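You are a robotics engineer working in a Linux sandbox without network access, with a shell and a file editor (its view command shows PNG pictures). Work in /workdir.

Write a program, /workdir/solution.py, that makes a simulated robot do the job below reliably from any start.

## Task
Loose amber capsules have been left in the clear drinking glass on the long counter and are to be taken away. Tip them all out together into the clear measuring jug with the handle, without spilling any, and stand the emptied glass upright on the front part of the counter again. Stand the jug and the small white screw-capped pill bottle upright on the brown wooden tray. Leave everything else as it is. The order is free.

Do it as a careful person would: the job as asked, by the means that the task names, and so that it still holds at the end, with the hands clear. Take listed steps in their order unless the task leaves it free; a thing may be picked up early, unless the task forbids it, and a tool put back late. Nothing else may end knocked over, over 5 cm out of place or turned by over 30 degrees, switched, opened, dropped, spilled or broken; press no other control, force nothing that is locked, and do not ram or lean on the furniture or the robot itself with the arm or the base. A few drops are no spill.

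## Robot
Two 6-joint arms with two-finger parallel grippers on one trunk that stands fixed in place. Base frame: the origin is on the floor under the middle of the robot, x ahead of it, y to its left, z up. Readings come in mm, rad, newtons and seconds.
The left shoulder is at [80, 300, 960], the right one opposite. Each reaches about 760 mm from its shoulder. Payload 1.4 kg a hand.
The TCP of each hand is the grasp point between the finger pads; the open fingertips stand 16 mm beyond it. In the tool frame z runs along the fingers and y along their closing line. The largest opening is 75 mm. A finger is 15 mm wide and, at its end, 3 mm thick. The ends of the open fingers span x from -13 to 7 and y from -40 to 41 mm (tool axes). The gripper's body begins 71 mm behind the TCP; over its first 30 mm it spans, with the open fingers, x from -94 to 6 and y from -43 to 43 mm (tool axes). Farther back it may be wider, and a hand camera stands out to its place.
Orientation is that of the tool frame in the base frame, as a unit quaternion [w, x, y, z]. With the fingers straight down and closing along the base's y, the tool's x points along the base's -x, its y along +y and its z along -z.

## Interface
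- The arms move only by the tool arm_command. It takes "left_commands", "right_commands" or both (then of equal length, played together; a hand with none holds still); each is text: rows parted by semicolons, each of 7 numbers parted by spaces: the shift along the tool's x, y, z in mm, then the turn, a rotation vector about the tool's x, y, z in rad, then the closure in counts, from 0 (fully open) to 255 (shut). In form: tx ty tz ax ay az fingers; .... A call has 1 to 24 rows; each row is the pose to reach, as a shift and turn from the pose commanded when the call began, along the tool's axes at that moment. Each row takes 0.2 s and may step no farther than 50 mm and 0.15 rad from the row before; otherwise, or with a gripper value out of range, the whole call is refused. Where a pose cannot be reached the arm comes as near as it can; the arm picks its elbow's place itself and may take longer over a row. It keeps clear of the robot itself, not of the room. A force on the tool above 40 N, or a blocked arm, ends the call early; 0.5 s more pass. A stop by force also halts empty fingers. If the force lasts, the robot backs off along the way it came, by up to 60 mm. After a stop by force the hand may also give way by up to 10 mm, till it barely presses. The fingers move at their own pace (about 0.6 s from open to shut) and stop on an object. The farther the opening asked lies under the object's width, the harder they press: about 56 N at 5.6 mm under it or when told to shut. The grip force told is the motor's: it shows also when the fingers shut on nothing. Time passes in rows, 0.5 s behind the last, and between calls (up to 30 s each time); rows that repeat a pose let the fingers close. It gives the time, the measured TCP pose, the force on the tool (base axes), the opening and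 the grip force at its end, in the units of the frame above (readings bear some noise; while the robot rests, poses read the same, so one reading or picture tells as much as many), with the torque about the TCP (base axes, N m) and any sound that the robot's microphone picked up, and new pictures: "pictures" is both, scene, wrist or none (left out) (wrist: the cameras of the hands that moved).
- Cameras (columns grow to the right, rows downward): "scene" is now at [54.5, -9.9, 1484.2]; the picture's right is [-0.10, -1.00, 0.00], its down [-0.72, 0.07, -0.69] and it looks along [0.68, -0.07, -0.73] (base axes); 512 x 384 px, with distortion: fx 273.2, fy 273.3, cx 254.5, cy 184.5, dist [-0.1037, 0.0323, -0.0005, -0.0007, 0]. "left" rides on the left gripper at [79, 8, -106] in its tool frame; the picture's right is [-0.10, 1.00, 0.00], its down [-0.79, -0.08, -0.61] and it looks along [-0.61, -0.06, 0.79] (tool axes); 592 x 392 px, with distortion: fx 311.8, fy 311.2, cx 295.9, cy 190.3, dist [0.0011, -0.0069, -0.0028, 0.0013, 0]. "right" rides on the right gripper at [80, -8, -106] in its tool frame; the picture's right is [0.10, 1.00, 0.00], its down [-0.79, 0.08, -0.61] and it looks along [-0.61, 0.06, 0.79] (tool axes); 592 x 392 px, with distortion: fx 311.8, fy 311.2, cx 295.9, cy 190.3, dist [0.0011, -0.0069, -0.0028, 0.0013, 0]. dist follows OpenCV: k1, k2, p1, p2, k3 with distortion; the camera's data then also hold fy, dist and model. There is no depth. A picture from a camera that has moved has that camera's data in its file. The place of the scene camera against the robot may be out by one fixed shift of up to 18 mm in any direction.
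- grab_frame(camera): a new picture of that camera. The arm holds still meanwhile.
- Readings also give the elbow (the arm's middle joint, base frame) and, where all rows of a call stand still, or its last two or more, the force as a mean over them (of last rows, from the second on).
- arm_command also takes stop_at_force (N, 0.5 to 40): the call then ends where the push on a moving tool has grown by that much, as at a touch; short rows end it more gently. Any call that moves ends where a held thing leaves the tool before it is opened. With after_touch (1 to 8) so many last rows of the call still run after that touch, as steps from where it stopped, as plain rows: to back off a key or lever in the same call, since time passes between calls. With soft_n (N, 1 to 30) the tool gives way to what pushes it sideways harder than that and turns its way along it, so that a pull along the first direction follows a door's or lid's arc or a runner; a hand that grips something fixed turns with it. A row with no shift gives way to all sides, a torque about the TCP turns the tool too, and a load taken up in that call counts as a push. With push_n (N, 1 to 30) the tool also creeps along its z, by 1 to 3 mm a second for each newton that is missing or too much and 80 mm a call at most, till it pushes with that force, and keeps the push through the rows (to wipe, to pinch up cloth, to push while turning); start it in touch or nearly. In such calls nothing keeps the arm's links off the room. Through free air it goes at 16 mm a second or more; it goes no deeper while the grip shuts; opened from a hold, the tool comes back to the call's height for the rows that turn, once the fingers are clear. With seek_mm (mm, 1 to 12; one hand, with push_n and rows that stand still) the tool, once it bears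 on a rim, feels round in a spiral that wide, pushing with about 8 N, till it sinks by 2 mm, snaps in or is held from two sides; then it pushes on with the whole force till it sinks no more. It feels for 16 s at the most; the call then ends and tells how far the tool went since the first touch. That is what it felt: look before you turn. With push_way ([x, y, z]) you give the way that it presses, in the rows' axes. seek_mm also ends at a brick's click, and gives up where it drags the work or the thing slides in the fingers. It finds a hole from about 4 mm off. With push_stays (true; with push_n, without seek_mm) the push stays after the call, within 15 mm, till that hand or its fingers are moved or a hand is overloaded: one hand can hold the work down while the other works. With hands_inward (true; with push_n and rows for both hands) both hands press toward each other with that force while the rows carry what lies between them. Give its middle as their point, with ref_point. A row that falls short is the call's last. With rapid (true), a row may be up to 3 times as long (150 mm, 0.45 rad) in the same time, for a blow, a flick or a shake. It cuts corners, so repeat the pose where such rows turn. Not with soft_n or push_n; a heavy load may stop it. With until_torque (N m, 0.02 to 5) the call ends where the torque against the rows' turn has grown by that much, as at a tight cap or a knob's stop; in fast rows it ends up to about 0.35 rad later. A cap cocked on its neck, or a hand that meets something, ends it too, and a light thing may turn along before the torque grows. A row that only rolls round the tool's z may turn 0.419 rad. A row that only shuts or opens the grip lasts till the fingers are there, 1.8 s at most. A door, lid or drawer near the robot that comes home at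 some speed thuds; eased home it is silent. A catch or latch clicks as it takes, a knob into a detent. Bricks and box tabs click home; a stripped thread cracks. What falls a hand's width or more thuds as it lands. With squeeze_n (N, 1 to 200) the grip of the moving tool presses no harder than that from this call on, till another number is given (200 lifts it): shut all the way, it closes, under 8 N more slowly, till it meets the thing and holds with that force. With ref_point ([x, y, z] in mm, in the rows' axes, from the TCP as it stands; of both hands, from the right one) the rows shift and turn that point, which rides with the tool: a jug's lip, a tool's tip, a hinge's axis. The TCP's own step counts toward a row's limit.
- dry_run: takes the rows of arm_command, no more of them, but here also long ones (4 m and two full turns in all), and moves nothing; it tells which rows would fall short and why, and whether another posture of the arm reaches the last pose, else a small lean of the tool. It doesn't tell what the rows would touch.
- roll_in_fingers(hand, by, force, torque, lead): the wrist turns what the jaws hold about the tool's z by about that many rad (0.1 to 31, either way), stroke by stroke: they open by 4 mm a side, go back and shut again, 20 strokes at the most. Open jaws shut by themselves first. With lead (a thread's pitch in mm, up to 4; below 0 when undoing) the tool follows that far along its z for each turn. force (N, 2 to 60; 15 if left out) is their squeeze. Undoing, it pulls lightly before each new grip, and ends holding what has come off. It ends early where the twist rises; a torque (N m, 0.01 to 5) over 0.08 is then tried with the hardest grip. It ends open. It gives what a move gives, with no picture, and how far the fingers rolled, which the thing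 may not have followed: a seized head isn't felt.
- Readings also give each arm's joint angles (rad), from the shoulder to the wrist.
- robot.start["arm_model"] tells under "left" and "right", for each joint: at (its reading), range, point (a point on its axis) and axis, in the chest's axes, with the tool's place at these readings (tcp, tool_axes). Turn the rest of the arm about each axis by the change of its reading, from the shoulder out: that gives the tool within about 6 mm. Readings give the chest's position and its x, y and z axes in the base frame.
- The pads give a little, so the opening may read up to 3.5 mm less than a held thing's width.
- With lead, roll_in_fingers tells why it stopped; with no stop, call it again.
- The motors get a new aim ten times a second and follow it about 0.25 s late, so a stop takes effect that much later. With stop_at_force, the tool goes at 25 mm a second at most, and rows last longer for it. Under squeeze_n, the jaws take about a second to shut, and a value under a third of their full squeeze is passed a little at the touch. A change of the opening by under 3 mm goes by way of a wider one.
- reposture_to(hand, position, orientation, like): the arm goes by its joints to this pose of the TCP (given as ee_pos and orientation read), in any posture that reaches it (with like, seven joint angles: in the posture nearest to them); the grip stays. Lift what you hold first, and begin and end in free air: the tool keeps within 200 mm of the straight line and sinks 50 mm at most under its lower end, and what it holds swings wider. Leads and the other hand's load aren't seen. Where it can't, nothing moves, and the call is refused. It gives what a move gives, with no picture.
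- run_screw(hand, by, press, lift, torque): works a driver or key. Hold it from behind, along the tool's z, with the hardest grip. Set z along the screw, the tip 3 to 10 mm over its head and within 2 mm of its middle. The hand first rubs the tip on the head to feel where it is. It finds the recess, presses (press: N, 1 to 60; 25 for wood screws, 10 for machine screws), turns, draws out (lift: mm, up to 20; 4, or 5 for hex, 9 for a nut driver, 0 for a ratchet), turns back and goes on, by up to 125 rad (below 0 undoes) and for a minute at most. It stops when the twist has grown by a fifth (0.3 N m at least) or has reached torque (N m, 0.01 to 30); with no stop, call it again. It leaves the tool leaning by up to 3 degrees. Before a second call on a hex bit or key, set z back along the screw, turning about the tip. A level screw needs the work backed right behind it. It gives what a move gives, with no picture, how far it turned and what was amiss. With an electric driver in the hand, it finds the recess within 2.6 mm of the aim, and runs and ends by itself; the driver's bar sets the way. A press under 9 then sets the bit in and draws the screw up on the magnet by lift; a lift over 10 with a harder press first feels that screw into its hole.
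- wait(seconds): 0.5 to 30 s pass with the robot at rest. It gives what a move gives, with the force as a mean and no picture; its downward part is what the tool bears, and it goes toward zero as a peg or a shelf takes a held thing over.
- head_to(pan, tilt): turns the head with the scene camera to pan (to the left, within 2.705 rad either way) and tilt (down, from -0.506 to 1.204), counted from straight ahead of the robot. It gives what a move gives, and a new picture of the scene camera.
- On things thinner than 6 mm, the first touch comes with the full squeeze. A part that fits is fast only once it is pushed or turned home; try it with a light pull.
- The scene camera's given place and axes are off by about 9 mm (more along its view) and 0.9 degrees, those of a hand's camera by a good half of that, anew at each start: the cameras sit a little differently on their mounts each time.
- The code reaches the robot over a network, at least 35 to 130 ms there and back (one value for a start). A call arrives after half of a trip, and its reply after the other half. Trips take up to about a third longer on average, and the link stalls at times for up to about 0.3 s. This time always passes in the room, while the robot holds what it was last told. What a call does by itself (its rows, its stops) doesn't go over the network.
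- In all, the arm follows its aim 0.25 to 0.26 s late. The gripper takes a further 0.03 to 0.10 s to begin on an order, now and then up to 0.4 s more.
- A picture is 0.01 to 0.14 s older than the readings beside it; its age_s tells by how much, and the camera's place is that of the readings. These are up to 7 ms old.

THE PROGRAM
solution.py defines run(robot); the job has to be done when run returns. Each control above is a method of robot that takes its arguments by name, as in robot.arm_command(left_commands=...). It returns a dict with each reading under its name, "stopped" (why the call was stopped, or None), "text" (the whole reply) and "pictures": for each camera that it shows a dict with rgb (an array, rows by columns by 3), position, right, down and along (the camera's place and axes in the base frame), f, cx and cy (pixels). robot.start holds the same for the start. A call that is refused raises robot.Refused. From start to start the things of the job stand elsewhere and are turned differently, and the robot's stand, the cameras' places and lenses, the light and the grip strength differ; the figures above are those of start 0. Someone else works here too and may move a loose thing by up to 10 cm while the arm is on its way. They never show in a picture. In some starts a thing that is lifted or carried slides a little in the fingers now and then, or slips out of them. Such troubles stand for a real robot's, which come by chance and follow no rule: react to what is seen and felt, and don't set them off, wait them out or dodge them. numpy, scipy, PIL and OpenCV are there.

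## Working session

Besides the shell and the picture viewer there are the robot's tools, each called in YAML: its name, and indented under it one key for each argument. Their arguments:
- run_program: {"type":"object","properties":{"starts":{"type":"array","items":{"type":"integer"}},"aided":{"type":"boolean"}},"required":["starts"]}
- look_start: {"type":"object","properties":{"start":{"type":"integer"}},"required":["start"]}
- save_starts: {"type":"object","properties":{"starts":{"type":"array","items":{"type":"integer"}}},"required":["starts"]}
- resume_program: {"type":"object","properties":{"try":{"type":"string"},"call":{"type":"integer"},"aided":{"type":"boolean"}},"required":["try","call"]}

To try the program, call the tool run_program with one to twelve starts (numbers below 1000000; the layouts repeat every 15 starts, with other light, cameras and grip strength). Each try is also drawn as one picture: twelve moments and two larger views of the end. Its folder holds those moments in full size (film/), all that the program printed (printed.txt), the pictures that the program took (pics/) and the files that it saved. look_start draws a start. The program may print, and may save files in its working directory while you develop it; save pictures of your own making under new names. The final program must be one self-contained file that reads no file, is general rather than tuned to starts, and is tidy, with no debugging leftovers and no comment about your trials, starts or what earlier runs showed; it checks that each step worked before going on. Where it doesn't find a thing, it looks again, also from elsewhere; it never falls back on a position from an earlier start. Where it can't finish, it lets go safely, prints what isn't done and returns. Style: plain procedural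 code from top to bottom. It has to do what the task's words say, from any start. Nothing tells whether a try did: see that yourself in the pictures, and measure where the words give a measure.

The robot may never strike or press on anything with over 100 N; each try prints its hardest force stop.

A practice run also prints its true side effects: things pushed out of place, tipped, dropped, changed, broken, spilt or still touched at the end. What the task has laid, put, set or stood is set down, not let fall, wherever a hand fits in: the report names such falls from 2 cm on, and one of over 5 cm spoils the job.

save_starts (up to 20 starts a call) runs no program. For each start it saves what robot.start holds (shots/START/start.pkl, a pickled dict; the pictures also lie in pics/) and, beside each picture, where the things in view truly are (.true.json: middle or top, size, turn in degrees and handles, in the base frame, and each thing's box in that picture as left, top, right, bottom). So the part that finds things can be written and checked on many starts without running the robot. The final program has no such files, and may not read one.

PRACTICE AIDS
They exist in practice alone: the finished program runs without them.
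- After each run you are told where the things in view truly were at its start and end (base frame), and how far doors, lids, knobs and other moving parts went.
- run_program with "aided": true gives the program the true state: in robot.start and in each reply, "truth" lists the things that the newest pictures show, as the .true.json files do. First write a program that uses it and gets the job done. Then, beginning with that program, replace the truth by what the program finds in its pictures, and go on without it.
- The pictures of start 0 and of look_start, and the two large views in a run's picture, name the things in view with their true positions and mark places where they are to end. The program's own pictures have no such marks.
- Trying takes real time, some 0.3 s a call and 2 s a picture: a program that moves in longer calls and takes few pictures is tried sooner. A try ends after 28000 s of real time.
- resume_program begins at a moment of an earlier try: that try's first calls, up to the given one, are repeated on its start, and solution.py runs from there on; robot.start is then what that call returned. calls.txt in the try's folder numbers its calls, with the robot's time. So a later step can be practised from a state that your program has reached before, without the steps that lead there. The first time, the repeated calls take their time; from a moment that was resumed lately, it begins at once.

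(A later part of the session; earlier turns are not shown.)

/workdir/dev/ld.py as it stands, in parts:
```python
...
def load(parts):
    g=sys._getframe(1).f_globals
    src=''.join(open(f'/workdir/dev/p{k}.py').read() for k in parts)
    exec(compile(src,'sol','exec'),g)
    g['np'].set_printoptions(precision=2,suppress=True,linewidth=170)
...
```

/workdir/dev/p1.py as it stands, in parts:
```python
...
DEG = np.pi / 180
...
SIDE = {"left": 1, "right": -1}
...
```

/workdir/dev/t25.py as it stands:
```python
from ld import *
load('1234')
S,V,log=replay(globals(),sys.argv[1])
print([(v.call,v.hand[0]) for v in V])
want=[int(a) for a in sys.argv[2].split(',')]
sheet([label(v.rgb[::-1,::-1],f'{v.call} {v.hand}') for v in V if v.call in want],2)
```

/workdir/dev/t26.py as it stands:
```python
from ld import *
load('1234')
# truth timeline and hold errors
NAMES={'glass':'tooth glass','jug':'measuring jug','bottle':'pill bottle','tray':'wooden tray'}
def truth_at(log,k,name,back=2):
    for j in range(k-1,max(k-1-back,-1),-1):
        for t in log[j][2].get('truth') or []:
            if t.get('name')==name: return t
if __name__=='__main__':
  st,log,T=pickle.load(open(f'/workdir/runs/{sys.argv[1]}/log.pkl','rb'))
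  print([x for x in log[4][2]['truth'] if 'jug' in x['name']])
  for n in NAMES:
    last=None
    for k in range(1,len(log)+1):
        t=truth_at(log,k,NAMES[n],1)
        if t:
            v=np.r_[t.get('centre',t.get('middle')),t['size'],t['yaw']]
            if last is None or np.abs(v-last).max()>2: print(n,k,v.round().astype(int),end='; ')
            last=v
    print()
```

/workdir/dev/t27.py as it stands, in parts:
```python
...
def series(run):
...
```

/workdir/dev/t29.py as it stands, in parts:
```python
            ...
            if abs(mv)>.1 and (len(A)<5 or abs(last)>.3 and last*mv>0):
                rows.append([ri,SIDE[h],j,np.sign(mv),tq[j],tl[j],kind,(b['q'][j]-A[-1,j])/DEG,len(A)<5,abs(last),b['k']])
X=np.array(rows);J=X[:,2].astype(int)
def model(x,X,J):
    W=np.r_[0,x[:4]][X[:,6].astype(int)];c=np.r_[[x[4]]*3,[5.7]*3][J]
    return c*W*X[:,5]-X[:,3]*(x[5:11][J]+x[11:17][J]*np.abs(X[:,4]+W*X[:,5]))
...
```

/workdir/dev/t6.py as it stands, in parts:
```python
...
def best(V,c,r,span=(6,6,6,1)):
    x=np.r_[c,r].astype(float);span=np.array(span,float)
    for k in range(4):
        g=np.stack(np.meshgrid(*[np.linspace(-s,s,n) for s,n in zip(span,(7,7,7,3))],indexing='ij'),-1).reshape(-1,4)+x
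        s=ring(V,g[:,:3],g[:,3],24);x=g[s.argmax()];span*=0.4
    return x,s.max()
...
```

View /workdir/runs/008_start5/film.png

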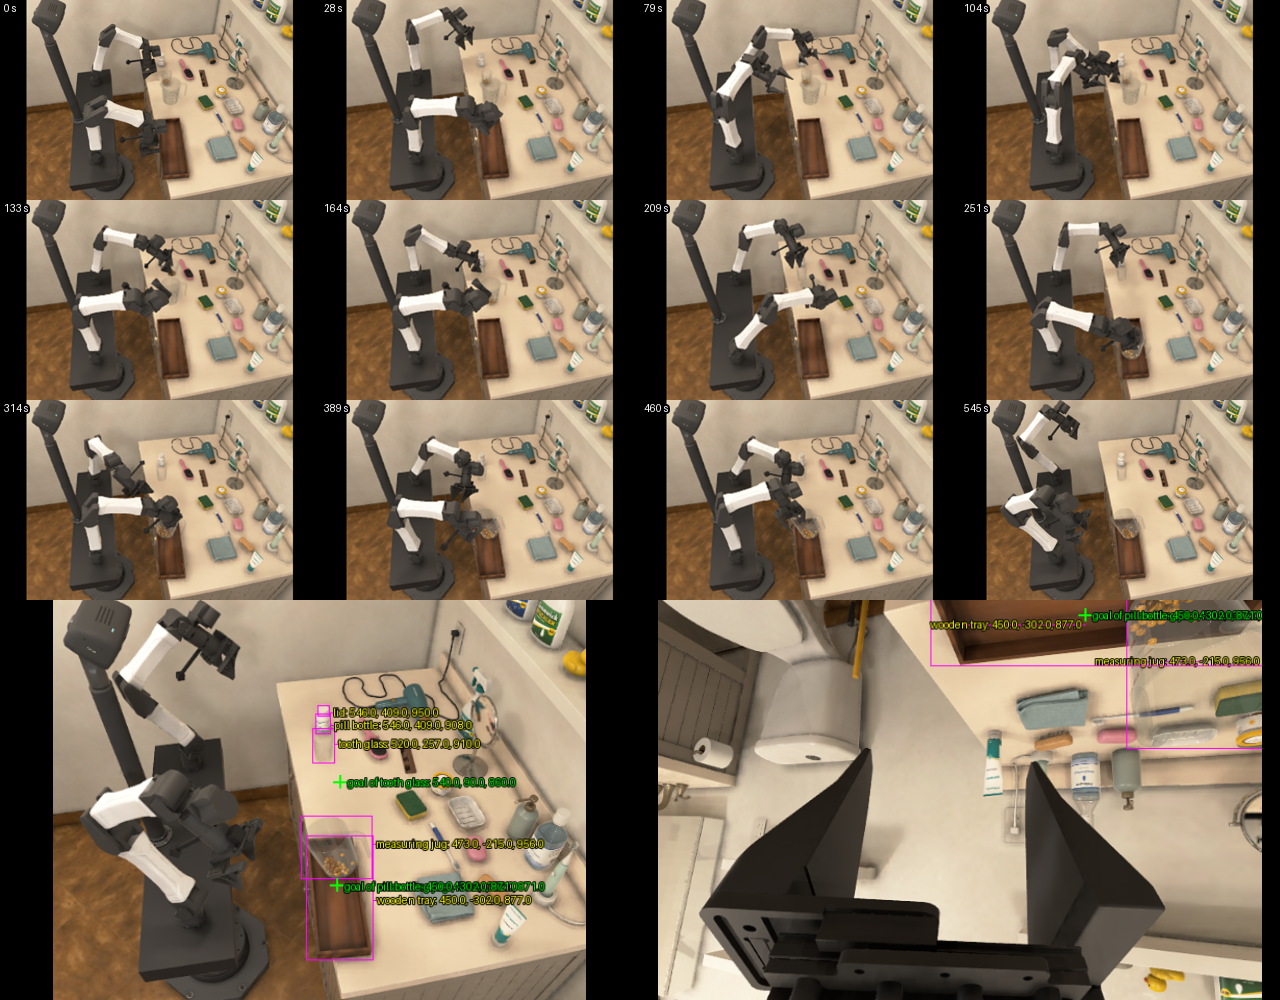

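```bash
cd /workdir; cut -c1-170 runs/008_start5/notes.txt | sed -n 1,110p | grep -v other; cd dev; python3 t25.py 008_start5 100,101,102,103,104,105,106,107,108,109,110,111,112,113,114,115,116
```

```text
#30 counter [423.9   0.  857.8   0.    0.   -0. ] [[-1.  -0.6  0.3 -5.6 -0.   0. ] [-0.1 -0.2  0.1 -2.  -2.3  4.4]]
#30    tray [-0.  0.  0.] 0.74 5.81
#30 found tray [ 477.8 -310.   857.8] 83.04
#30    jug [ 0.2  0.  -0.5] 0.28 8.35
#30 handle 354.00 0.08 0.06
#32    jug [ 1.3 -0.1 -0.4] 0.27 2.94
#32 handle 354.00 0.17 0.07
#32 found jug [555.   41.7 855. ] 354.00
#32    bottle [-1.6 -2.2 -1.7] 0.46 1.22
#34    bottle [ 2.5  2.2 -3.2] 0.47 2.21
#34 found bottle [568.7 398.4 850.3] 0.00
#34    glass [ 1.  -1.1 -4.2] 0.45 3.36
#34 found glass [560.7 197.6 854.2] 0.00
#34 pick glass left -11.55 [-11.6  21.   28.7 -18.6   0.    0. ] -2.52
#38    tray [-0.7  1.5 -1.6] 0.75 0.73
#38    jug [-6.3  0.2  3.7] 0.32 0.84
#38    glass [-2.3  3.2 -2.1] 0.51 1.00
#41    tray [ 0.2 -0.4 -0.2] 0.69 0.73
#41    jug [ 3.6  0.1 -2.4] 0.27 1.52
#41    glass [-0.2 -2.3  3.5] 0.46 2.00
#41   final [558.3 198.5 855.7] [-2.4  0.9  1.5]
#43   miss [ 1.8 -0.3  0.9]
#45   miss [ 1.3 -0.3  2.4]
#46   width 68.80 49.30
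#47   closed glass 1
#48   width 68.80 50.00
#50 hold glass [ 0.9 -0.  -6.4] [1.  3.7] [0.38 0.38 0.35 0.35] 0.78
#56 hold glass [ 1.9 -0.   0.3] [1.8 4.3] [0.33 0.35 0.30 0.18] 1.07
#56    jug [1.3 1.  0.6] 0.25 1.16
#56 pour [553.6  43.  856.8] [-21.9  21.  -17.4  27.7   4.   -2.4 -31.8  27.6 -21.   35.9  33.2  59.4 -43.1  43.4 -31.6  38.9  68.  110.8]
#62    jug [-0.5 -0.9  0.3] 0.30 1.71
#69 left in glass [0.00 1.50]
#69 put glass left [534.  247.8 857.8] -6.28 [ -6.3  12.7  37.1 -18.6  -0.    0. ] -0.51
#74 hold glass [-5.3 -0.   0.9] [1.5 0.7] [0.19 0.16 0.10 0.08] 1.04
#74    jug [ 3.7 -0.3  0.1] 0.21 0.44
#74    bottle [-6.4  0.1  4.1] 0.29 1.07
#79   down [534.  247.8 857.8] [ 1.3  0.9 -4.1] [1.80 -0.60 0.60]
#80 TROUBLE a move fell short
#83    tray [ 1.6 -2.3  0.4] 0.88 0.84
#86    tray [ 0.1  0.  -0.2] 0.66 1.66
#86 found tray [ 479.1 -311.2  856.2] 83.46
#86    jug [-1.9 -0.4 -1.8] 0.20 0.52
#88    jug [-1.3 -0.4  1.3] 0.25 1.50
#88 handle 354.00 0.14 0.11
#90    jug [-0.2 -0.1  0.2] 0.25 2.43
#90 handle 354.00 0.20 0.09
#90 found jug [553.5  41.  856.9] 354.00
#92    bottle [9.5 2.6 1.2] 0.39 1.16
#94    bottle [-0.9 -0.   2.9] 0.31 2.10
#94 found bottle [570.9 401.  858.4] 0.00
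#94    glass [ 2.7 -3.3  1.3] 0.17 1.77
#94 found glass [537.9 245.5 859.1] 5.57
#94 pick jug right 34.64 [ 27.8  39.2 -24.3  22.2   5.5   0.5] 14.05
#99    jug [ 0.6 -0.   0.6] 0.21 1.22
#99    bottle [-3.9  2.1 -3.1] 0.33 0.77
#99    glass [ 0.1  0.8 -0.7] 0.19 0.80
#99   final [554.1  40.9 857.5] [ 0.6 -0.   0.6]
#101   miss [-1.2 -0.6  2.7]
#102   miss [-1.5 -0.5  1.5]
#103   width 7.40 49.90
#104   closed jug 1
#105   width 7.30 50.20
#107 hold jug [-0.9 -2.7 -0.4] [-2.4  1.5] [0.18 0.14 0.15 0.15] 1.00
#107 put jug right [ 474.5 -350.9  863.2] -7.00 [-18.   -1.1  28.2  10.5   8.8  -0.5] 14.25
#113 hold jug [-0.9  3.6 -1.7] [1.6 1.9] [0.22 0.22 0.18 0.17] 1.19
#113    tray [ 5.2 -6.7  0.2] 0.58 0.60
#125 TROUBLE the right hand doesn't get to its place
#125 put jug right [ 495.4 -218.6  863.4] 10.59 [ 0.7  4.7 21.2 11.8  7.8 -1.9] 13.87
#130 hold jug [ 6.8 -0.9 -6.3] [-2.8  4.8] [0.24 0.24 0.21 0.17] 1.29
#130    tray [-3.6  4.1  2.6] 0.49 1.14
#143 TROUBLE the right hand doesn't get to its place
#143 put jug right [ 496.3 -215.2  866. ] 11.00 [ 1.2  5.7 16.7 17.9  7.5 -1.4] 13.91
#147 hold jug [ 0.2 -1.4  0.6] [0.  7.8] [0.22 0.21 0.16 0.18] 1.28
#147    tray [-2.1  0.2 -0.3] 0.48 1.12
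#160 TROUBLE the right hand doesn't get to its place
#160 put jug right [ 493.4 -214.8  865.7] 11.12 [ 1.1  5.3 17.4 17.8  7.6 -0.8] 13.89
#165 hold jug [ 2.7 -1.3 -3.6] [0.3 7.4] [0.23 0.23 0.23 0.19] 1.30
#165    tray [-6.8  2.7  0.5] 0.50 1.10
#179   down [ 483.1 -211.7  866.2] [ 7.3  1.3 15.8] [-3.50 -0.60 11.20]
#184    jug [-8.5 -7.1  2.2] 0.13 0.96
#186    jug [-1.6 -0.2  1.9] 0.10 1.87
#188    jug [-128.2  -43.5   -1.8] 0.19 1.39
#188 handle 264.00 0.21 0.12
#188 found jug [ 353.7 -261.   865.2] 264.00
#188 pick jug right 37.56 [ -9.   -3.3  18.5  49.8  24.1 -34.6] 14.06
#196    tray [-10.1   2.   -1.3] 0.61 1.36
#196    jug [126.6  45.4 -10.7] 0.07 1.55
[(5, 'l'), (6, 'r'), (8, 'l'), (9, 'r'), (11, 'l'), (12, 'r'), (14, 'l'), (15, 'r'), (17, 'l'), (18, 'r'), (20, 'l'), (21, 'r'), (23, 'l'), (24, 'r'), (27, 'l'), (30, 'r'), (32, 'l'), (34, 'l'), (38, 'r'), (40, 'l'), (41, 'r'), (47, 'l'), (49, 'l'), (50, 'r'), (55, 'l'), (56, 'r'), (61, 'l'), (62, 'r'), (68, 'l'), (69, 'r'), (73, 'l'), (74, 'r'), (83, 'r'), (86, 'r'), (88, 'l'), (90, 'r'), (92, 'l'), (94, 'l'), (98, 'r'), (99, 'l'), (104, 'r'), (106, 'r'), (107, 'l'), (112, 'r'), (113, 'l'), (129, 'r'), (130, 'l'), (146, 'r'), (147, 'l'), (164, 'r'), (165, 'l'), (184, 'r'), (186, 'r'), (188, 'r'), (195, 'r'), (196, 'l'), (198, 'r'), (201, 'r'), (203, 'r'), (205, 'r'), (207, 'r'), (209, 'r'), (211, 'r'), (213, 'r'), (215, 'r'), (218, 'r'), (220, 'r'), (222, 'r'), (224, 'r'), (226, 'r'), (229, 'r'), (231, 'r'), (233, 'r'), (236, 'r'), (238, 'r'), (240, 'r'), (242, 'r'), (244, 'r'), (247, 'r'), (249, 'r')]
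```

```bash
cd /workdir/dev; python3 t25.py 008_start5 112,113,129,130,164,165 >/dev/null
```

```text
(no output)
```

View /workdir/tmp/m.png

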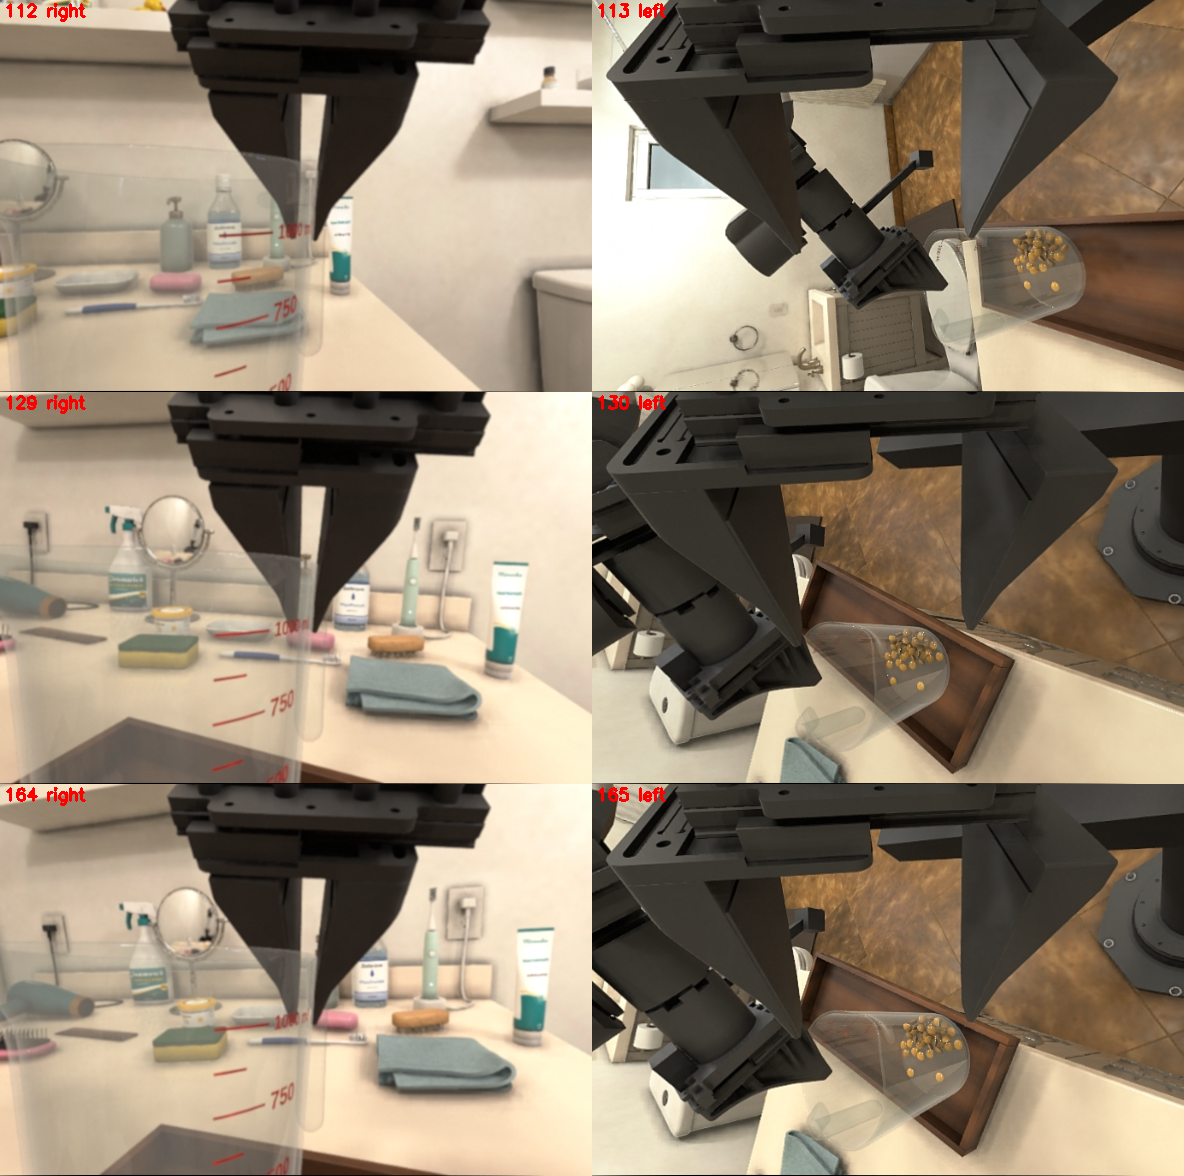

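```bash
cd /workdir/dev; grep -v other ../runs/008_start4/notes.txt | cut -c1-170 | awk -F'[# ]' '$2>=108 && $2<=150'; cat > t31.py <<'E'
from t26 import *
st,log,T=pickle.load(open(f'/workdir/runs/008_start4/log.pkl','rb'))
for k in range(118,146):
    n,kw,r=log[k-1];t=truth_at(log,k,'pill bottle',1)
    print(k,n,list(kw)[:2] if n!='grab_frame' else kw,r.get('time_s'),r.get('left_ee_pos'),r.get('left_opening'),r.get('left_grasp_force'),r.get('left_wrist_force'),t and (t['centre'],t['tilt']))
print(log[125][2]['text'])
E
python3 t31.py
```

```text
#108    jug [2.6 0.8 1.4] 0.26 1.88
#108 handle 237.00 0.12 0.11
#110    jug [-0.2  0.1  0.3] 0.26 2.61
#110 handle 180.00 0.13 0.12
#112    jug [-0.1 -0.  -0.2] 0.25 3.50
#112 handle 180.00 0.16 0.10
#112 found jug [ 576.6 -203.6  867.5] 180.00
#112 pick bottle left 10.04 [10.   1.8 43.6 -7.5  0.  -0. ] -0.57
#116    bottle [-2.2 -0.6  1.2] 0.41 1.00
#121    bottle [ 0.1 -0.4 -0.5] 0.36 2.00
#121    glass [-3.3  3.2  5.1] 0.15 1.00
#121   final [460.1 370.1 862.4] [-2.1 -1.1  0.7]
#123   miss [ 0.5 -0.8 -0.1]
#124   miss [-0.3 -0.9  0.5]
#125   width 51.20 56.80
#126   closed bottle 1
#127   width 51.20 56.70
#129 hold bottle [-0.1  0.   4.7] [-0.8  1.2] [0.31 0.29 0.23 0.22] 1.05
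#129 put bottle left [526.9   8.5 858.3] -31.98 [-32.   30.8   7.2  -0.1  -0.    0. ] -0.08
#137 hold bottle [ 9.   0.  -5.8] [-4.6 -5.7] [0.10 0.10 0.09 0.10] 0.86
#137    tray [ 3.   6.4 -4. ] 0.57 0.81
#137    jug [ 8.6  1.7 -1.5] 0.13 0.85
#137    glass [-0.7  2.1  0.4] 0.24 0.47
#145 TROUBLE stopped in row 2 (left hand): the arm was blocked; the commanded pose is now the measured one
#147    tray [-4.2  0.8  1.5] 0.81 0.93
#149    tray [-3.5  0.4  1.2] 0.69 1.93
#149 found tray [ 571.9 -295.6  859.9] 91.16
#149    jug [-6.5 -0.1 -1.6] 0.17 1.82
#149 handle 180.00 0.25 0.15
#149 found jug [ 578.7 -202.   864.4] 180.00
118 arm_command ['left_commands'] 254.9 [387.5, 361.6, 932.6] 74.9 0.0 [0.8, -0.7, 1.6] ([446.0, 377.0, 908.0], 0)
119 arm_command ['left_commands'] 255.9 [384.4, 363.2, 928.8] 74.9 0.0 [0.7, 0.3, 0.8] ([446.0, 377.0, 908.0], 0)
120 grab_frame {'camera': 'left'} None None None None None ([446.0, 377.0, 908.0], 0)
121 grab_frame {'camera': 'right'} None None None None None ([446.0, 377.0, 908.0], 0)
122 arm_command ['left_commands'] 259.0 [411.8, 366.6, 912.1] 74.9 0.0 [-3.6, 0.5, -1.0] ([446.0, 377.0, 908.0], 0)
123 arm_command ['left_commands'] 260.0 [415.2, 365.2, 914.6] 74.9 0.0 [-2.2, 0.8, 0.2] ([446.0, 377.0, 908.0], 0)
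124 arm_command ['left_commands'] 262.2 [446.4, 371.2, 900.1] 74.9 0.1 [-4.0, 1.0, 0.2] ([446.0, 377.0, 908.0], 0)
125 arm_command ['left_commands'] 263.9 [446.5, 371.2, 900.1] 51.2 56.8 [-4.2, -0.4, 0.0] ([446.0, 375.0, 908.0], 0)
126 grab_frame {'camera': 'left'} None None None None None ([446.0, 375.0, 908.0], 0)
127 arm_command ['left_commands'] 266.6 [441.5, 370.1, 935.8] 51.2 56.7 [0.2, -0.7, -4.2] ([441.0, 374.0, 943.0], 2)
128 grab_frame {'camera': 'left'} None None None None None ([441.0, 374.0, 943.0], 2)
129 grab_frame {'camera': 'right'} None None None None None ([441.0, 374.0, 943.0], 2)
130 arm_command ['right_commands'] 271.1 [441.8, 370.1, 936.3] 51.2 56.8 [-0.1, 0.7, -3.4] ([441.0, 374.0, 943.0], 1)
131 arm_command ['right_commands'] 274.9 [441.7, 369.9, 936.7] 51.2 56.9 [2.2, 0.9, -4.2] ([442.0, 374.0, 944.0], 1)
132 arm_command ['left_commands'] 278.5 [396.7, 158.1, 967.6] 42.0 56.6 [-1.2, 2.2, -5.0] ([401.0, 157.0, 919.0], 8)
133 arm_command ['left_commands'] 281.9 [520.0, 12.6, 956.5] 42.0 56.7 [-6.0, 2.9, 2.7] ([526.0, 5.0, 910.0], 7)
134 arm_command ['right_commands'] 285.4 [520.2, 12.5, 956.5] 42.0 57.4 [-5.3, 3.0, 2.2] ([527.0, 5.0, 910.0], 7)
135 arm_command ['right_commands'] 288.8 [520.5, 12.4, 956.5] 42.0 56.7 [-5.3, 2.8, 3.0] ([527.0, 5.0, 910.0], 7)
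136 grab_frame {'camera': 'left'} None None None None None ([527.0, 5.0, 910.0], 7)
137 grab_frame {'camera': 'right'} None None None None None ([527.0, 5.0, 910.0], 7)
138 arm_command ['left_commands'] 291.3 [520.5, 12.4, 956.6] 42.0 57.1 [-3.4, 3.1, 2.5] ([527.0, 5.0, 910.0], 7)
139 arm_command ['left_commands'] 292.3 [520.8, 12.6, 956.1] 42.0 56.9 [-4.0, 2.6, 6.3] ([527.0, 5.0, 910.0], 7)
140 arm_command ['left_commands'] 293.2 [524.6, 11.1, 955.3] 42.0 56.5 [-4.5, 2.3, 7.7] ([529.0, 4.0, 910.0], 7)
141 arm_command ['left_commands'] 294.2 [525.8, 11.0, 954.7] 41.9 56.9 [-3.0, 0.6, 10.4] ([530.0, 4.0, 910.0], 7)
142 arm_command ['left_commands'] 295.2 [527.7, 10.6, 954.4] 42.0 56.6 [-4.0, -0.2, 11.1] ([531.0, 3.0, 910.0], 7)
143 arm_command ['left_commands'] 296.1 [529.6, 11.0, 953.9] 42.0 56.8 [-2.4, 0.0, 12.5] ([532.0, 3.0, 910.0], 7)
144 arm_command ['left_commands'] 297.1 [530.2, 11.0, 953.8] 42.0 57.1 [-3.6, -0.3, 11.4] ([532.0, 3.0, 910.0], 7)
145 arm_command ['left_commands'] 298.5 [531.0, 6.9, 956.5] 42.0 56.9 [-0.2, -0.5, 2.1] ([532.0, 1.0, 910.0], 7)
taken
```

```bash
cd /workdir/dev; python3 t29.py 2>&1 | head -22 | cut -c1-230
```

```text
/workdir/dev/t29.py:41: RuntimeWarning: Mean of empty slice.
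  e=X[:,7]-model(x,X,J);print(ri,'friction factor',*o,'J4 load resid',np.array([e[m&(J==3)&(X[:,6]==k)].mean() for k in (1,2,3,4)]))
numpy/_core/_methods.py:144: RuntimeWarning: invalid value encountered in scalar divide
  ret = ret.dtype.type(ret / rcount)
slow 737 W [ 2.95  2.51  1.51  1.87] c 0.71 f [ 0.20  0.12 -0.43  0.13  0.20  0.27] ft [ 0.05  0.06  0.13  0.20  0.83  0.38] 
    rms [ 0.11  0.20  0.35  0.37  0.18  0.23] by kind [ 0.27  0.35  0.23  0.26  0.20]
short 397 W [ 2.75  2.55  1.52  1.94] c 0.79 f [ 0.03  0.40  0.16  0.56  0.15  0.26] ft [ 0.05  0.03  0.02 -0.17  0.56 -0.73] 
    rms [ 0.15  0.22  0.41  0.35  0.22  0.15] by kind [ 0.26  0.32  0.23  0.33  0.26]
mid 857 W [ 2.66  2.57  1.54  1.84] c 0.81 f [ 0.20  0.21 -0.13  0.04  0.32  0.27] ft [ 0.05  0.05  0.09  0.32  0.49  1.07] 
    rms [ 0.13  0.23  0.37  0.32  0.20  0.23] by kind [ 0.27  0.29  0.33  0.31  0.29]
fast 799 W [ 2.77  2.50  1.71  2.04] c 0.72 f [ 0.23  0.20 -0.42  0.12  0.33  0.32] ft [ 0.05  0.04  0.13  0.32  0.70  0.45] 
    rms [ 0.30  0.27  0.39  0.32  0.24  0.20] by kind [ 0.27  0.26  0.16  0.40  0.38]
all 2780 W [ 2.68  2.50  1.49  1.83] c 0.78 f [ 0.19  0.19 -0.22  0.12  0.26  0.30] ft [ 0.05  0.05  0.10  0.25  0.73 -0.15] 
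    rms [ 0.20  0.24  0.38  0.35  0.23  0.20] by kind [ 0.28  0.33  0.25  0.33  0.29]
0 friction factor [ 1.08  1.01  0.70  0.70  1.02  1.13] [ 1.11  0.98  0.90  1.04  0.97  0.99] J4 load resid [-0.08  0.02 -0.03  0.17]
1 friction factor [ 1.06  1.07  1.11  0.95  1.13  1.11] [ 0.90  1.05  1.14  1.06  1.05  0.95] J4 load resid [ 0.13  0.14  0.07 -0.07]
2 friction factor [ 0.73  0.95  0.84  1.24  0.76  0.99] [ 1.22  0.99  0.89  1.30  0.89  0.96] J4 load resid [ 0.19  0.15 -0.30  0.10]
3 friction factor [ 1.14  0.92  0.75  0.90  1.10  1.04] [ 1.31  1.01  1.07  1.29  1.00  0.91] J4 load resid [ 0.12  0.16   nan  0.11]
4 friction factor [ 1.53  0.81  0.98  0.90  0.92  1.12] [ 1.05  0.94  0.92  0.89  1.05  1.04] J4 load resid [ 0.09 -0.25  0.11 -0.14]
5 friction factor [ 0.97  1.13  1.10  1.14  0.91  0.94] [ 0.58  0.85  0.70  1.07  1.19  0.93] J4 load resid [ 0.21 -0.03 -0.19 -0.08]
[(125, 51.2), (127, 51.2), (132, 42.0), (133, 42.0), (138, 42.0), (139, 42.0), (140, 42.0), (141, 41.9), (142, 42.0), (143, 42.0), (144, 42.0), (145, 42.0)]
008_start0 [('l', []), ('r', [68.9, 68.9, 68.9, 68.9, 68.9, 68.9, 68.9, 68.9, 68.9, 68.9, 68.9, 68.8, 68.8, 68.8, 68.8, 68.8, 68.8, 68.8, 68.8])]
```

```bash
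cd /workdir/dev; python3 t30.py 008_start0 008_start3 008_start7 008_start8 2>&1 | cut -c1-200
```

```text
008_start0 yaw 1.4 [-5.3 -2.6  0.0] resid [ 0.3  0.2 -0.5 -1.4 -0.1 -0.5  0.2  1.8]
   45 glass r w 68.9 err before [-1.2 -0.8 -0.9] after [ 0.6 -0.7 -6.9] tilt before 5 after 5 true 5 foot z 871.0
   51 glass r w 68.9 err before [ 2.9 -2.8 -9.0] after [ 1.9 -2.8 -3.8] tilt before 5 after 5 true 5 foot z 1018.0
   68 glass r w 68.8 err before [-0.7 -1.1 -2.2] after [ 1.0 -1.1 -2.5] tilt before 1 after 1 true 1 foot z 911.0
   96 jug r w 6.8 err before [ 2.1 -0.2 -3.3] after [-2.2 -0.1 -3.3] tilt before 3 after 3 true 2 foot z 885.0
   100 jug r w 6.8 err before [-1.7 -2.8 -2.7] after [ 0.9 -4.8 -5.7] tilt before 3 after 2 true 2 foot z 904.0
   130 bottle l w 50.8 err before [ 0.3 -2.7 -2.9] after [ 0.5 -2.7 -1.4] tilt before 2 after 3 true 2 foot z 894.0
   136 bottle l w 50.8 err before [ 3.0 -0.3 -1.9] after [-0.0 -0.3 -0.6] tilt before 2 after 2 true 1 foot z 898.0
008_start3 yaw -1.4 [-3.0  2.2  0.0] resid [ 0.4 -0.5  0.5 -1.9 -0.6 -2.9 -0.3  5.3]
   43 glass l w 67.9 err before [-2.2 -1.1 -3.6] after [  0.8  -1.1 -10.2] tilt before 5 after 6 true 5 foot z 873.0
   50 glass l w 66.8 err before [-0.8  1.9 -9.9] after [-0.6  1.9 -3.6] tilt before 5 after 4 true 5 foot z 1020.0
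   69 glass l w 65.5 err before [-4.2 -0.3 -5.2] after [ 0.6 -0.4 -1.6] tilt before 2 after 4 true 5 foot z 907.0
   93 jug r w 7.9 err before [ 3.9 -0.6 -3.3] after [-0.8 -0.4 -1.4] tilt before 2 after 3 true 2 foot z 888.0
   97 jug r w 7.8 err before [ 0.5 -0.6 -1.5] after [ 0.1  1.1 -1.7] tilt before 2 after 3 true 2 foot z 893.0
   124 bottle l w 50.2 err before [-3.2 -1.8  2.2] after [-5.1 -1.8  8.0] tilt before 2 after 3 true 3 foot z 884.0
   132 bottle l w 50.2 err before [-4.7  1.1  7.3] after [-1.5  1.1  1.4] tilt before 2 after 1 true 2 foot z 885.0
   159 bottle r w 49.8 err before [ 3.0 -2.6 -2.0] after [ 1.2 -2.6  1.7] tilt before 2 after 0 true 3 foot z 882.0
   164 bottle r w 49.3 err before [ 5.8 -2.3  3.9] after [ 5.1 -2.3 -2.5] tilt before 2 after 1 true 0 foot z 888.0
008_start7 yaw -1.2 [-1.0 -1.5  0.0] resid [-0.1 -0.1 -1.0  1.1  0.7 -3.4  0.4  2.4]
   45 glass l w 70.0 err before [ 2.0  0.3 -2.1] after [ 0.1  0.3 -6.1] tilt before 4 after 5 true 4 foot z 881.0
   51 glass l w 70.0 err before [ 0.8  2.1 -6.2] after [ 0.9  2.1 -6.9] tilt before 5 after 4 true 3 foot z 1024.0
   69 glass l w 69.9 err before [-0.9  1.4 -8.1] after [-1.1  1.3 -3.2] tilt before 1 after 1 true 1 foot z 908.0
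   94 jug r w 5.9 err before [-1.0  0.9  1.4] after [-1.4  1.6 -0.8] tilt before 3 after 3 true 2 foot z 884.0
   99 jug r w 5.9 err before [-1.4  3.2 -0.9] after [ 0.1  3.5 -0.8] tilt before 2 after 2 true 1 foot z 902.0
   199 bottle l w 50.0 err before [-2.7 -1.8  0.5] after [ 0.3 -1.8 -5.9] tilt before 2 after 3 true 2 foot z 896.0
   206 bottle l w 50.0 err before [ 2.2  2.3 -4.0] after [ 1.0  2.3 -4.4] tilt before 3 after 5 true 2 foot z 904.0
008_start8 yaw -0.9 [ 1.7  3.3  0.0] resid [ 0.5  0.4 -0.6  0.7 -0.2 -1.6  0.2  0.5]
   44 glass l w 68.3 err before [-6.0 -0.6 11.0] after [-4.1 -0.7  2.3] tilt before 4 after 1 true 1 foot z 870.0
   50 glass l w 68.3 err before [-6.7 -1.3  1.6] after [-4.0 -1.3  2.1] tilt before 4 after 4 true 5 foot z 1017.0
   69 glass l w 68.2 err before [-0.5  1.2  2.0] after [-4.2  1.3 -1.6] tilt before 1 after 2 true 2 foot z 903.0
   97 jug r w 8.0 err before [ 1.7  1.7  2.3] after [ 1.8  1.9  0.2] tilt before 3 after 2 true 3 foot z 880.0
   102 jug r w 5.5 err before [-6.5 -0.2  1.0] after [-6.7  3.2 -3.0] tilt before 3 after 3 true 1 foot z 900.0
   115 jug r w 5.4 err before [-6.3  5.4 -3.0] after [-6.5  4.8  5.0] tilt before 3 after 1 true 3 foot z 901.0
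   148 bottle l w 51.6 err before [-3.5 -0.5 -1.4] after [-4.2 -0.6  2.6] tilt before 3 after 2 true 3 foot z 887.0
   155 bottle l w 51.6 err before [-8.9 -1.6  1.5] after [-1.0 -1.6  4.1] tilt before 2 after 2 true 3 foot z 899.0
```

```bash
cd /workdir/dev; cat > t32.py <<'E'
exec(open('t29.py').read().split('x0=np.r_')[0])
x=np.r_[2.68,2.5,1.49,1.83,.78,[.2,.19,.3,.12,.26,.3],[0,.05,0,.25,.73,0]]
e=X[:,7]-model(x,X,J)
print('raw',np.array([np.sqrt(np.mean(e[J==j]**2)) for j in range(6)]),'mean',np.array([e[J==j].mean() for j in range(6)]))
for name,f in (('bias',lambda X:np.c_[X[:,0]*0+1]),('fric',lambda X:np.c_[X[:,3]]),('tau',lambda X:np.c_[X[:,4]]),('both',lambda X:np.c_[X[:,0]*0+1,X[:,3]])):
    r=e.copy()
    for ri in range(6):
        for s in (1,-1):
            o=[]
            for j in range(6):
                m=(X[:,0]==ri)&(X[:,1]==s)&(J==j);A=f(X[m]);c=np.linalg.lstsq(A,e[m],rcond=None)[0];r[m]-=A@c;o.append(c[0])
            if name=='bias': print('   ',ri,s,np.array(o))
    print(name,np.array([r[J==j].std() for j in range(6)]),'slow',np.array([r[(J==j)&(X[:,9]<3)].std() for j in range(6)]))
for j in (1,2,3):
  for sg in (1,-1):
    m=(J==j)&(X[:,3]==sg);print(j,sg,[('%.2f+-%.2f'%(e[m&k].mean(),e[m&k].std())) for k in (X[:,8]==1,(X[:,8]==0)&(X[:,9]<1),(X[:,8]==0)&(X[:,9]>1)&(X[:,9]<3),(X[:,9]>3)&(X[:,9]<6),X[:,9]>6)])
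E
python3 t32.py
```

```text
raw [ 0.20  0.24  0.39  0.36  0.23  0.20] mean [-0.01  0.03  0.02  0.06  0.00 -0.00]
    0 1 [-0.04  0.09 -0.04  0.09  0.05  0.01]
    0 -1 [-0.00  0.05 -0.01  0.09 -0.02 -0.04]
    1 1 [-0.06  0.02  0.10  0.04  0.05 -0.03]
    1 -1 [-0.01  0.06 -0.01  0.05  0.05 -0.01]
    2 1 [ 0.01  0.02  0.04  0.10  0.03 -0.04]
    2 -1 [ 0.01  0.15 -0.09  0.13 -0.04  0.00]
    3 1 [ 0.00  0.04 -0.03  0.08  0.02 -0.03]
    3 -1 [ 0.03  0.01  0.06  0.12  0.01  0.05]
    4 1 [ 0.05  0.06 -0.07  0.06  0.01  0.02]
    4 -1 [ 0.00  0.02 -0.01  0.06 -0.05  0.05]
    5 1 [-0.03 -0.07  0.12  0.03 -0.01 -0.04]
    5 -1 [-0.07 -0.00  0.12 -0.04  0.01  0.00]
bias [ 0.19  0.23  0.38  0.35  0.23  0.20] slow [ 0.15  0.21  0.37  0.36  0.21  0.20]
fric [ 0.19  0.23  0.38  0.35  0.22  0.20] slow [ 0.15  0.22  0.38  0.36  0.21  0.20]
tau [ 0.20  0.23  0.38  0.35  0.22  0.20] slow [ 0.15  0.21  0.37  0.36  0.22  0.20]
both [ 0.19  0.22  0.38  0.34  0.22  0.20] slow [ 0.15  0.21  0.36  0.36  0.21  0.20]
1 1 ['-0.03+-0.26', '0.03+-0.25', '0.05+-0.23', '-0.01+-0.23', '0.06+-0.28']
1 -1 ['0.06+-0.20', '-0.03+-0.18', '0.06+-0.18', '0.10+-0.24', '-0.04+-0.25']
2 1 ['0.03+-0.40', '0.06+-0.36', '-0.06+-0.35', '0.05+-0.32', '-0.06+-0.33']
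2 -1 ['-0.02+-0.42', '-0.10+-0.28', '0.03+-0.40', '0.17+-0.39', '-0.10+-0.50']
3 1 ['0.16+-0.37', '0.12+-0.26', '0.09+-0.32', '0.03+-0.25', '-0.05+-0.26']
3 -1 ['-0.01+-0.36', '-0.09+-0.47', '0.05+-0.37', '0.18+-0.38', '0.14+-0.35']
```

```bash
cd /workdir/dev; cat > t33.py <<'E'
src=open('t29.py').read().split('x0=np.r_')[0].replace("abs(last),b['k']])","abs(last),b['k'],b['q'][j],b['t'],mv])")
exec(src)
x=np.r_[2.68,2.5,1.49,1.83,.78,[.2,.19,.3,.12,.26,.3],[0,.05,0,.25,.73,0]]
e=X[:,7]-model(x,X,J)
key=X[:,0]*1e4+X[:,1]*1e3+X[:,10]
E=np.full((len(set(key)),6),np.nan);idx={k:i for i,k in enumerate(sorted(set(key)))}
for k,j,v in zip(key,J,e): E[idx[k],j]=v
print(np.ma.corrcoef(np.ma.masked_invalid(E).T).filled())
for j in (1,2,3):
  for ri,s in ((0,-1),(1,1),(4,-1)):
    m=(X[:,0]==ri)&(X[:,1]==s)&(J==j);best=[]
    for w in np.arange(1,300,.25):
        A=np.c_[np.sin(w*X[m,11]),np.cos(w*X[m,11])];r=e[m]-A@np.linalg.lstsq(A,e[m],rcond=None)[0];best.append((r.std(),w))
    print(j,ri,s,m.sum(),'%.2f'%e[m].std(),'%.2f w %.1f'%min(best),'lag1 corr %.2f'%np.corrcoef(e[m][1:],e[m][:-1])[0,1])
m=(X[:,0]==1)&(X[:,1]==1)&(J==2)
for r,v in list(zip(X[m],e[m]))[8:60]: print(int(r[10]),int(r[6]),'q %.1f mv %.1f lag %.2f e %.2f tau %.1f'%(r[11]/DEG,r[13],r[7],v,r[4]),end=' | ')
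E
python3 t33.py
```

```text
[[ 1.00 -0.01 -0.01  0.04 -0.66  0.44]
 [-0.01  1.00 -0.65  0.39  0.08  0.01]
 [-0.01 -0.65  1.00 -0.57  0.01 -0.06]
 [ 0.04  0.39 -0.57  1.00  0.02  0.07]
 [-0.66  0.08  0.01  0.02  1.00 -0.23]
 [ 0.44  0.01 -0.06  0.07 -0.23  1.00]]
1 0 -1 48 0.20 0.19 w 5.8 lag1 corr 0.10
1 1 1 52 0.21 0.19 w 221.5 lag1 corr -0.28
1 4 -1 61 0.24 0.22 w 270.5 lag1 corr 0.12
2 0 -1 52 0.33 0.30 w 50.8 lag1 corr -0.13
2 1 1 48 0.30 0.27 w 60.8 lag1 corr -0.03
2 4 -1 63 0.35 0.31 w 232.5 lag1 corr 0.10
3 0 -1 53 0.39 0.34 w 111.2 lag1 corr -0.10
3 1 1 48 0.29 0.25 w 173.2 lag1 corr 0.19
3 4 -1 64 0.41 0.38 w 142.5 lag1 corr 0.15
34 0 q 33.7 mv 20.3 lag -0.03 e 0.27 tau 5.2 | 37 0 q 24.6 mv -9.1 lag 0.51 e 0.21 tau 5.3 | 38 0 q 13.9 mv -10.7 lag 0.44 e 0.14 tau 5.4 | 41 1 q 9.2 mv -4.6 lag 1.09 e -0.04 tau 5.6 | 46 1 q -11.1 mv -20.3 lag 1.25 e 0.11 tau 5.7 | 47 1 q -23.9 mv -12.8 lag 1.52 e 0.37 tau 5.8 | 51 1 q -25.3 mv -1.4 lag 1.50 e 0.35 tau 5.8 | 52 1 q -30.6 mv -5.3 lag 1.00 e -0.03 tau 5.6 | 54 1 q -31.2 mv -0.6 lag 1.55 e 0.51 tau 5.6 | 57 1 q -39.0 mv -7.8 lag 0.58 e -0.42 tau 5.5 | 58 1 q -42.4 mv -3.4 lag 1.36 e 0.40 tau 5.5 | 60 2 q -31.4 mv 11.0 lag 0.43 e 0.03 tau 5.6 | 64 2 q 6.5 mv 33.5 lag 0.25 e -0.28 tau 5.9 | 70 2 q 20.0 mv 4.4 lag -0.00 e -0.51 tau 5.6 | 71 2 q 21.1 mv 1.1 lag 0.35 e -0.17 tau 5.6 | 72 2 q 25.0 mv 3.9 lag 0.11 e -0.38 tau 5.3 | 73 2 q 26.7 mv 1.7 lag 0.37 e -0.10 tau 5.2 | 75 0 q 44.4 mv 17.8 lag -0.45 e -0.15 tau 5.2 | 76 0 q -36.2 mv -80.6 lag 0.52 e 0.22 tau 5.4 | 78 0 q -24.3 mv 11.9 lag 0.08 e 0.38 tau 5.4 | 79 0 q -13.2 mv 11.1 lag 0.14 e 0.44 tau 5.2 | 82 0 q -18.8 mv -5.6 lag 0.55 e 0.25 tau 5.1 | 95 0 q -30.8 mv -12.0 lag 0.61 e 0.31 tau 5.6 | 107 0 q -20.1 mv 10.7 lag -0.39 e -0.09 tau 5.9 | 111 0 q -10.1 mv 10.0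 lag 0.31 e 0.61 tau 6.0 | 114 0 q 12.5 mv 22.6 lag -0.34 e -0.04 tau 5.8 | 115 0 q 13.2 mv 0.7 lag -0.08 e 0.22 tau 5.7 | 118 0 q 6.1 mv -7.1 lag 0.39 e 0.09 tau 5.6 | 119 0 q -2.5 mv -8.6 lag 0.76 e 0.46 tau 5.7 | 122 3 q -8.5 mv -6.0 lag 0.92 e 0.16 tau 5.8 | 128 3 q 6.4 mv -6.2 lag 0.75 e -0.02 tau 5.7 | 133 3 q 4.7 mv -1.7 lag 1.00 e 0.24 tau 5.7 | 134 3 q 4.1 mv -0.6 lag 0.97 e 0.20 tau 5.8 | 135 3 q 8.7 mv 4.6 lag 0.31 e 0.15 tau 5.6 | 137 3 q 10.0 mv 1.3 lag -0.15 e -0.31 tau 5.5 | 139 0 q 24.0 mv 13.8 lag -0.43 e -0.13 tau 5.6 | 144 0 q -17.9 mv -41.9 lag 0.84 e 0.54 tau 5.5 | 147 0 q -8.6 mv 9.3 lag 0.07 e 0.37 tau 4.8 | 162 0 q -3.7 mv 4.9 lag -0.11 e 0.19 tau 6.0 | 177 0 q -0.5 mv 3.2 lag 0.43 e 0.73 tau 4.4 | 
```

```bash
cd /workdir/dev; cat > t34.py <<'E'
from t27 import *
np.set_printoptions(precision=2,suppress=True,linewidth=200,floatmode='fixed',sign=' ')
for run in ['008_start%d'%k for k in (0,3,4,5,7,8)]+['006_start1']:
    st,log,T=pickle.load(open(f'/workdir/runs/{run}/log.pkl','rb'));D=series(run)
    for k,(n,kw,r) in enumerate(log):
        if n=='arm_command' and (r['stopped'] or 'reach' in r['text']):
            print(run,k+1,[l for l in r['text'].split('\n') if ':' not in l[:22] or 'reach' in l or 'stopped' in l][:2])
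            for h in SIDE:
                for d in D[h]:
                    if k-1<=d['k']<=k+2 and run!='008_start4': print('     ',h,d['k'],d['op'],'aim',d['aims'][-1]/DEG,'lag',(d['q']-d['aims'][-1])/DEG)
    del log
E
python3 t34.py 2>&1 | cut -c1-420 | head -50
```

```text
008_start4 145 ["left joints allow a turn about the tool's z of: [2.094, -1.92]", 'stopped in row 2 (left hand): the arm was blocked; the commanded pose is now the measured one']
008_start4 182 ["left joints allow a turn about the tool's z of: [2.094, -1.92]", 'stopped in row 2 (left hand): the arm was blocked; the commanded pose is now the measured one']
008_start4 204 ["left joints allow a turn about the tool's z of: [2.094, -1.92]", 'stopped in row 2 (left hand): the arm was blocked; the commanded pose is now the measured one']
008_start4 226 ["left joints allow a turn about the tool's z of: [2.094, -1.92]", 'stopped in row 2 (left hand): the arm was blocked; the commanded pose is now the measured one']
008_start4 249 ["left joints allow a turn about the tool's z of: [2.094, -1.92]", 'stopped in row 2 (left hand): the arm was blocked; the commanded pose is now the measured one']
008_start4 271 ["left joints allow a turn about the tool's z of: [2.094, -1.92]", 'stopped in row 2 (left hand): the arm was blocked; the commanded pose is now the measured one']
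008_start5 80 ["left hand out of reach, approached as far as the arm can: row 1 (row 1: the arm can't take that pose from this posture; short by 0.0 mm and 0.07 rad)", "left joints allow a turn about the tool's z of: [2.094, -2.094]"]
      left 78 68.7 aim [ -5.06  12.32  34.86 -15.66   0.02  -0.25] lag [-0.16  0.17  0.21  3.17  0.16  0.07]
      left 79 68.7 aim [ -5.06  14.39  36.39 -19.25   0.02  -0.25] lag [-0.04  0.34  0.12  3.03  0.16  0.07]
      left 80 74.9 aim [ -5.06  14.39  36.39 -19.25   0.02  -0.25] lag [-0.16  0.34  0.12  3.15  0.16  0.07]
      right 81 74.9 aim [ 28.19  17.59 -13.02  42.77   6.21 -40.17] lag [ 0.23  0.63  0.03 -0.09  0.19 -0.34]
```

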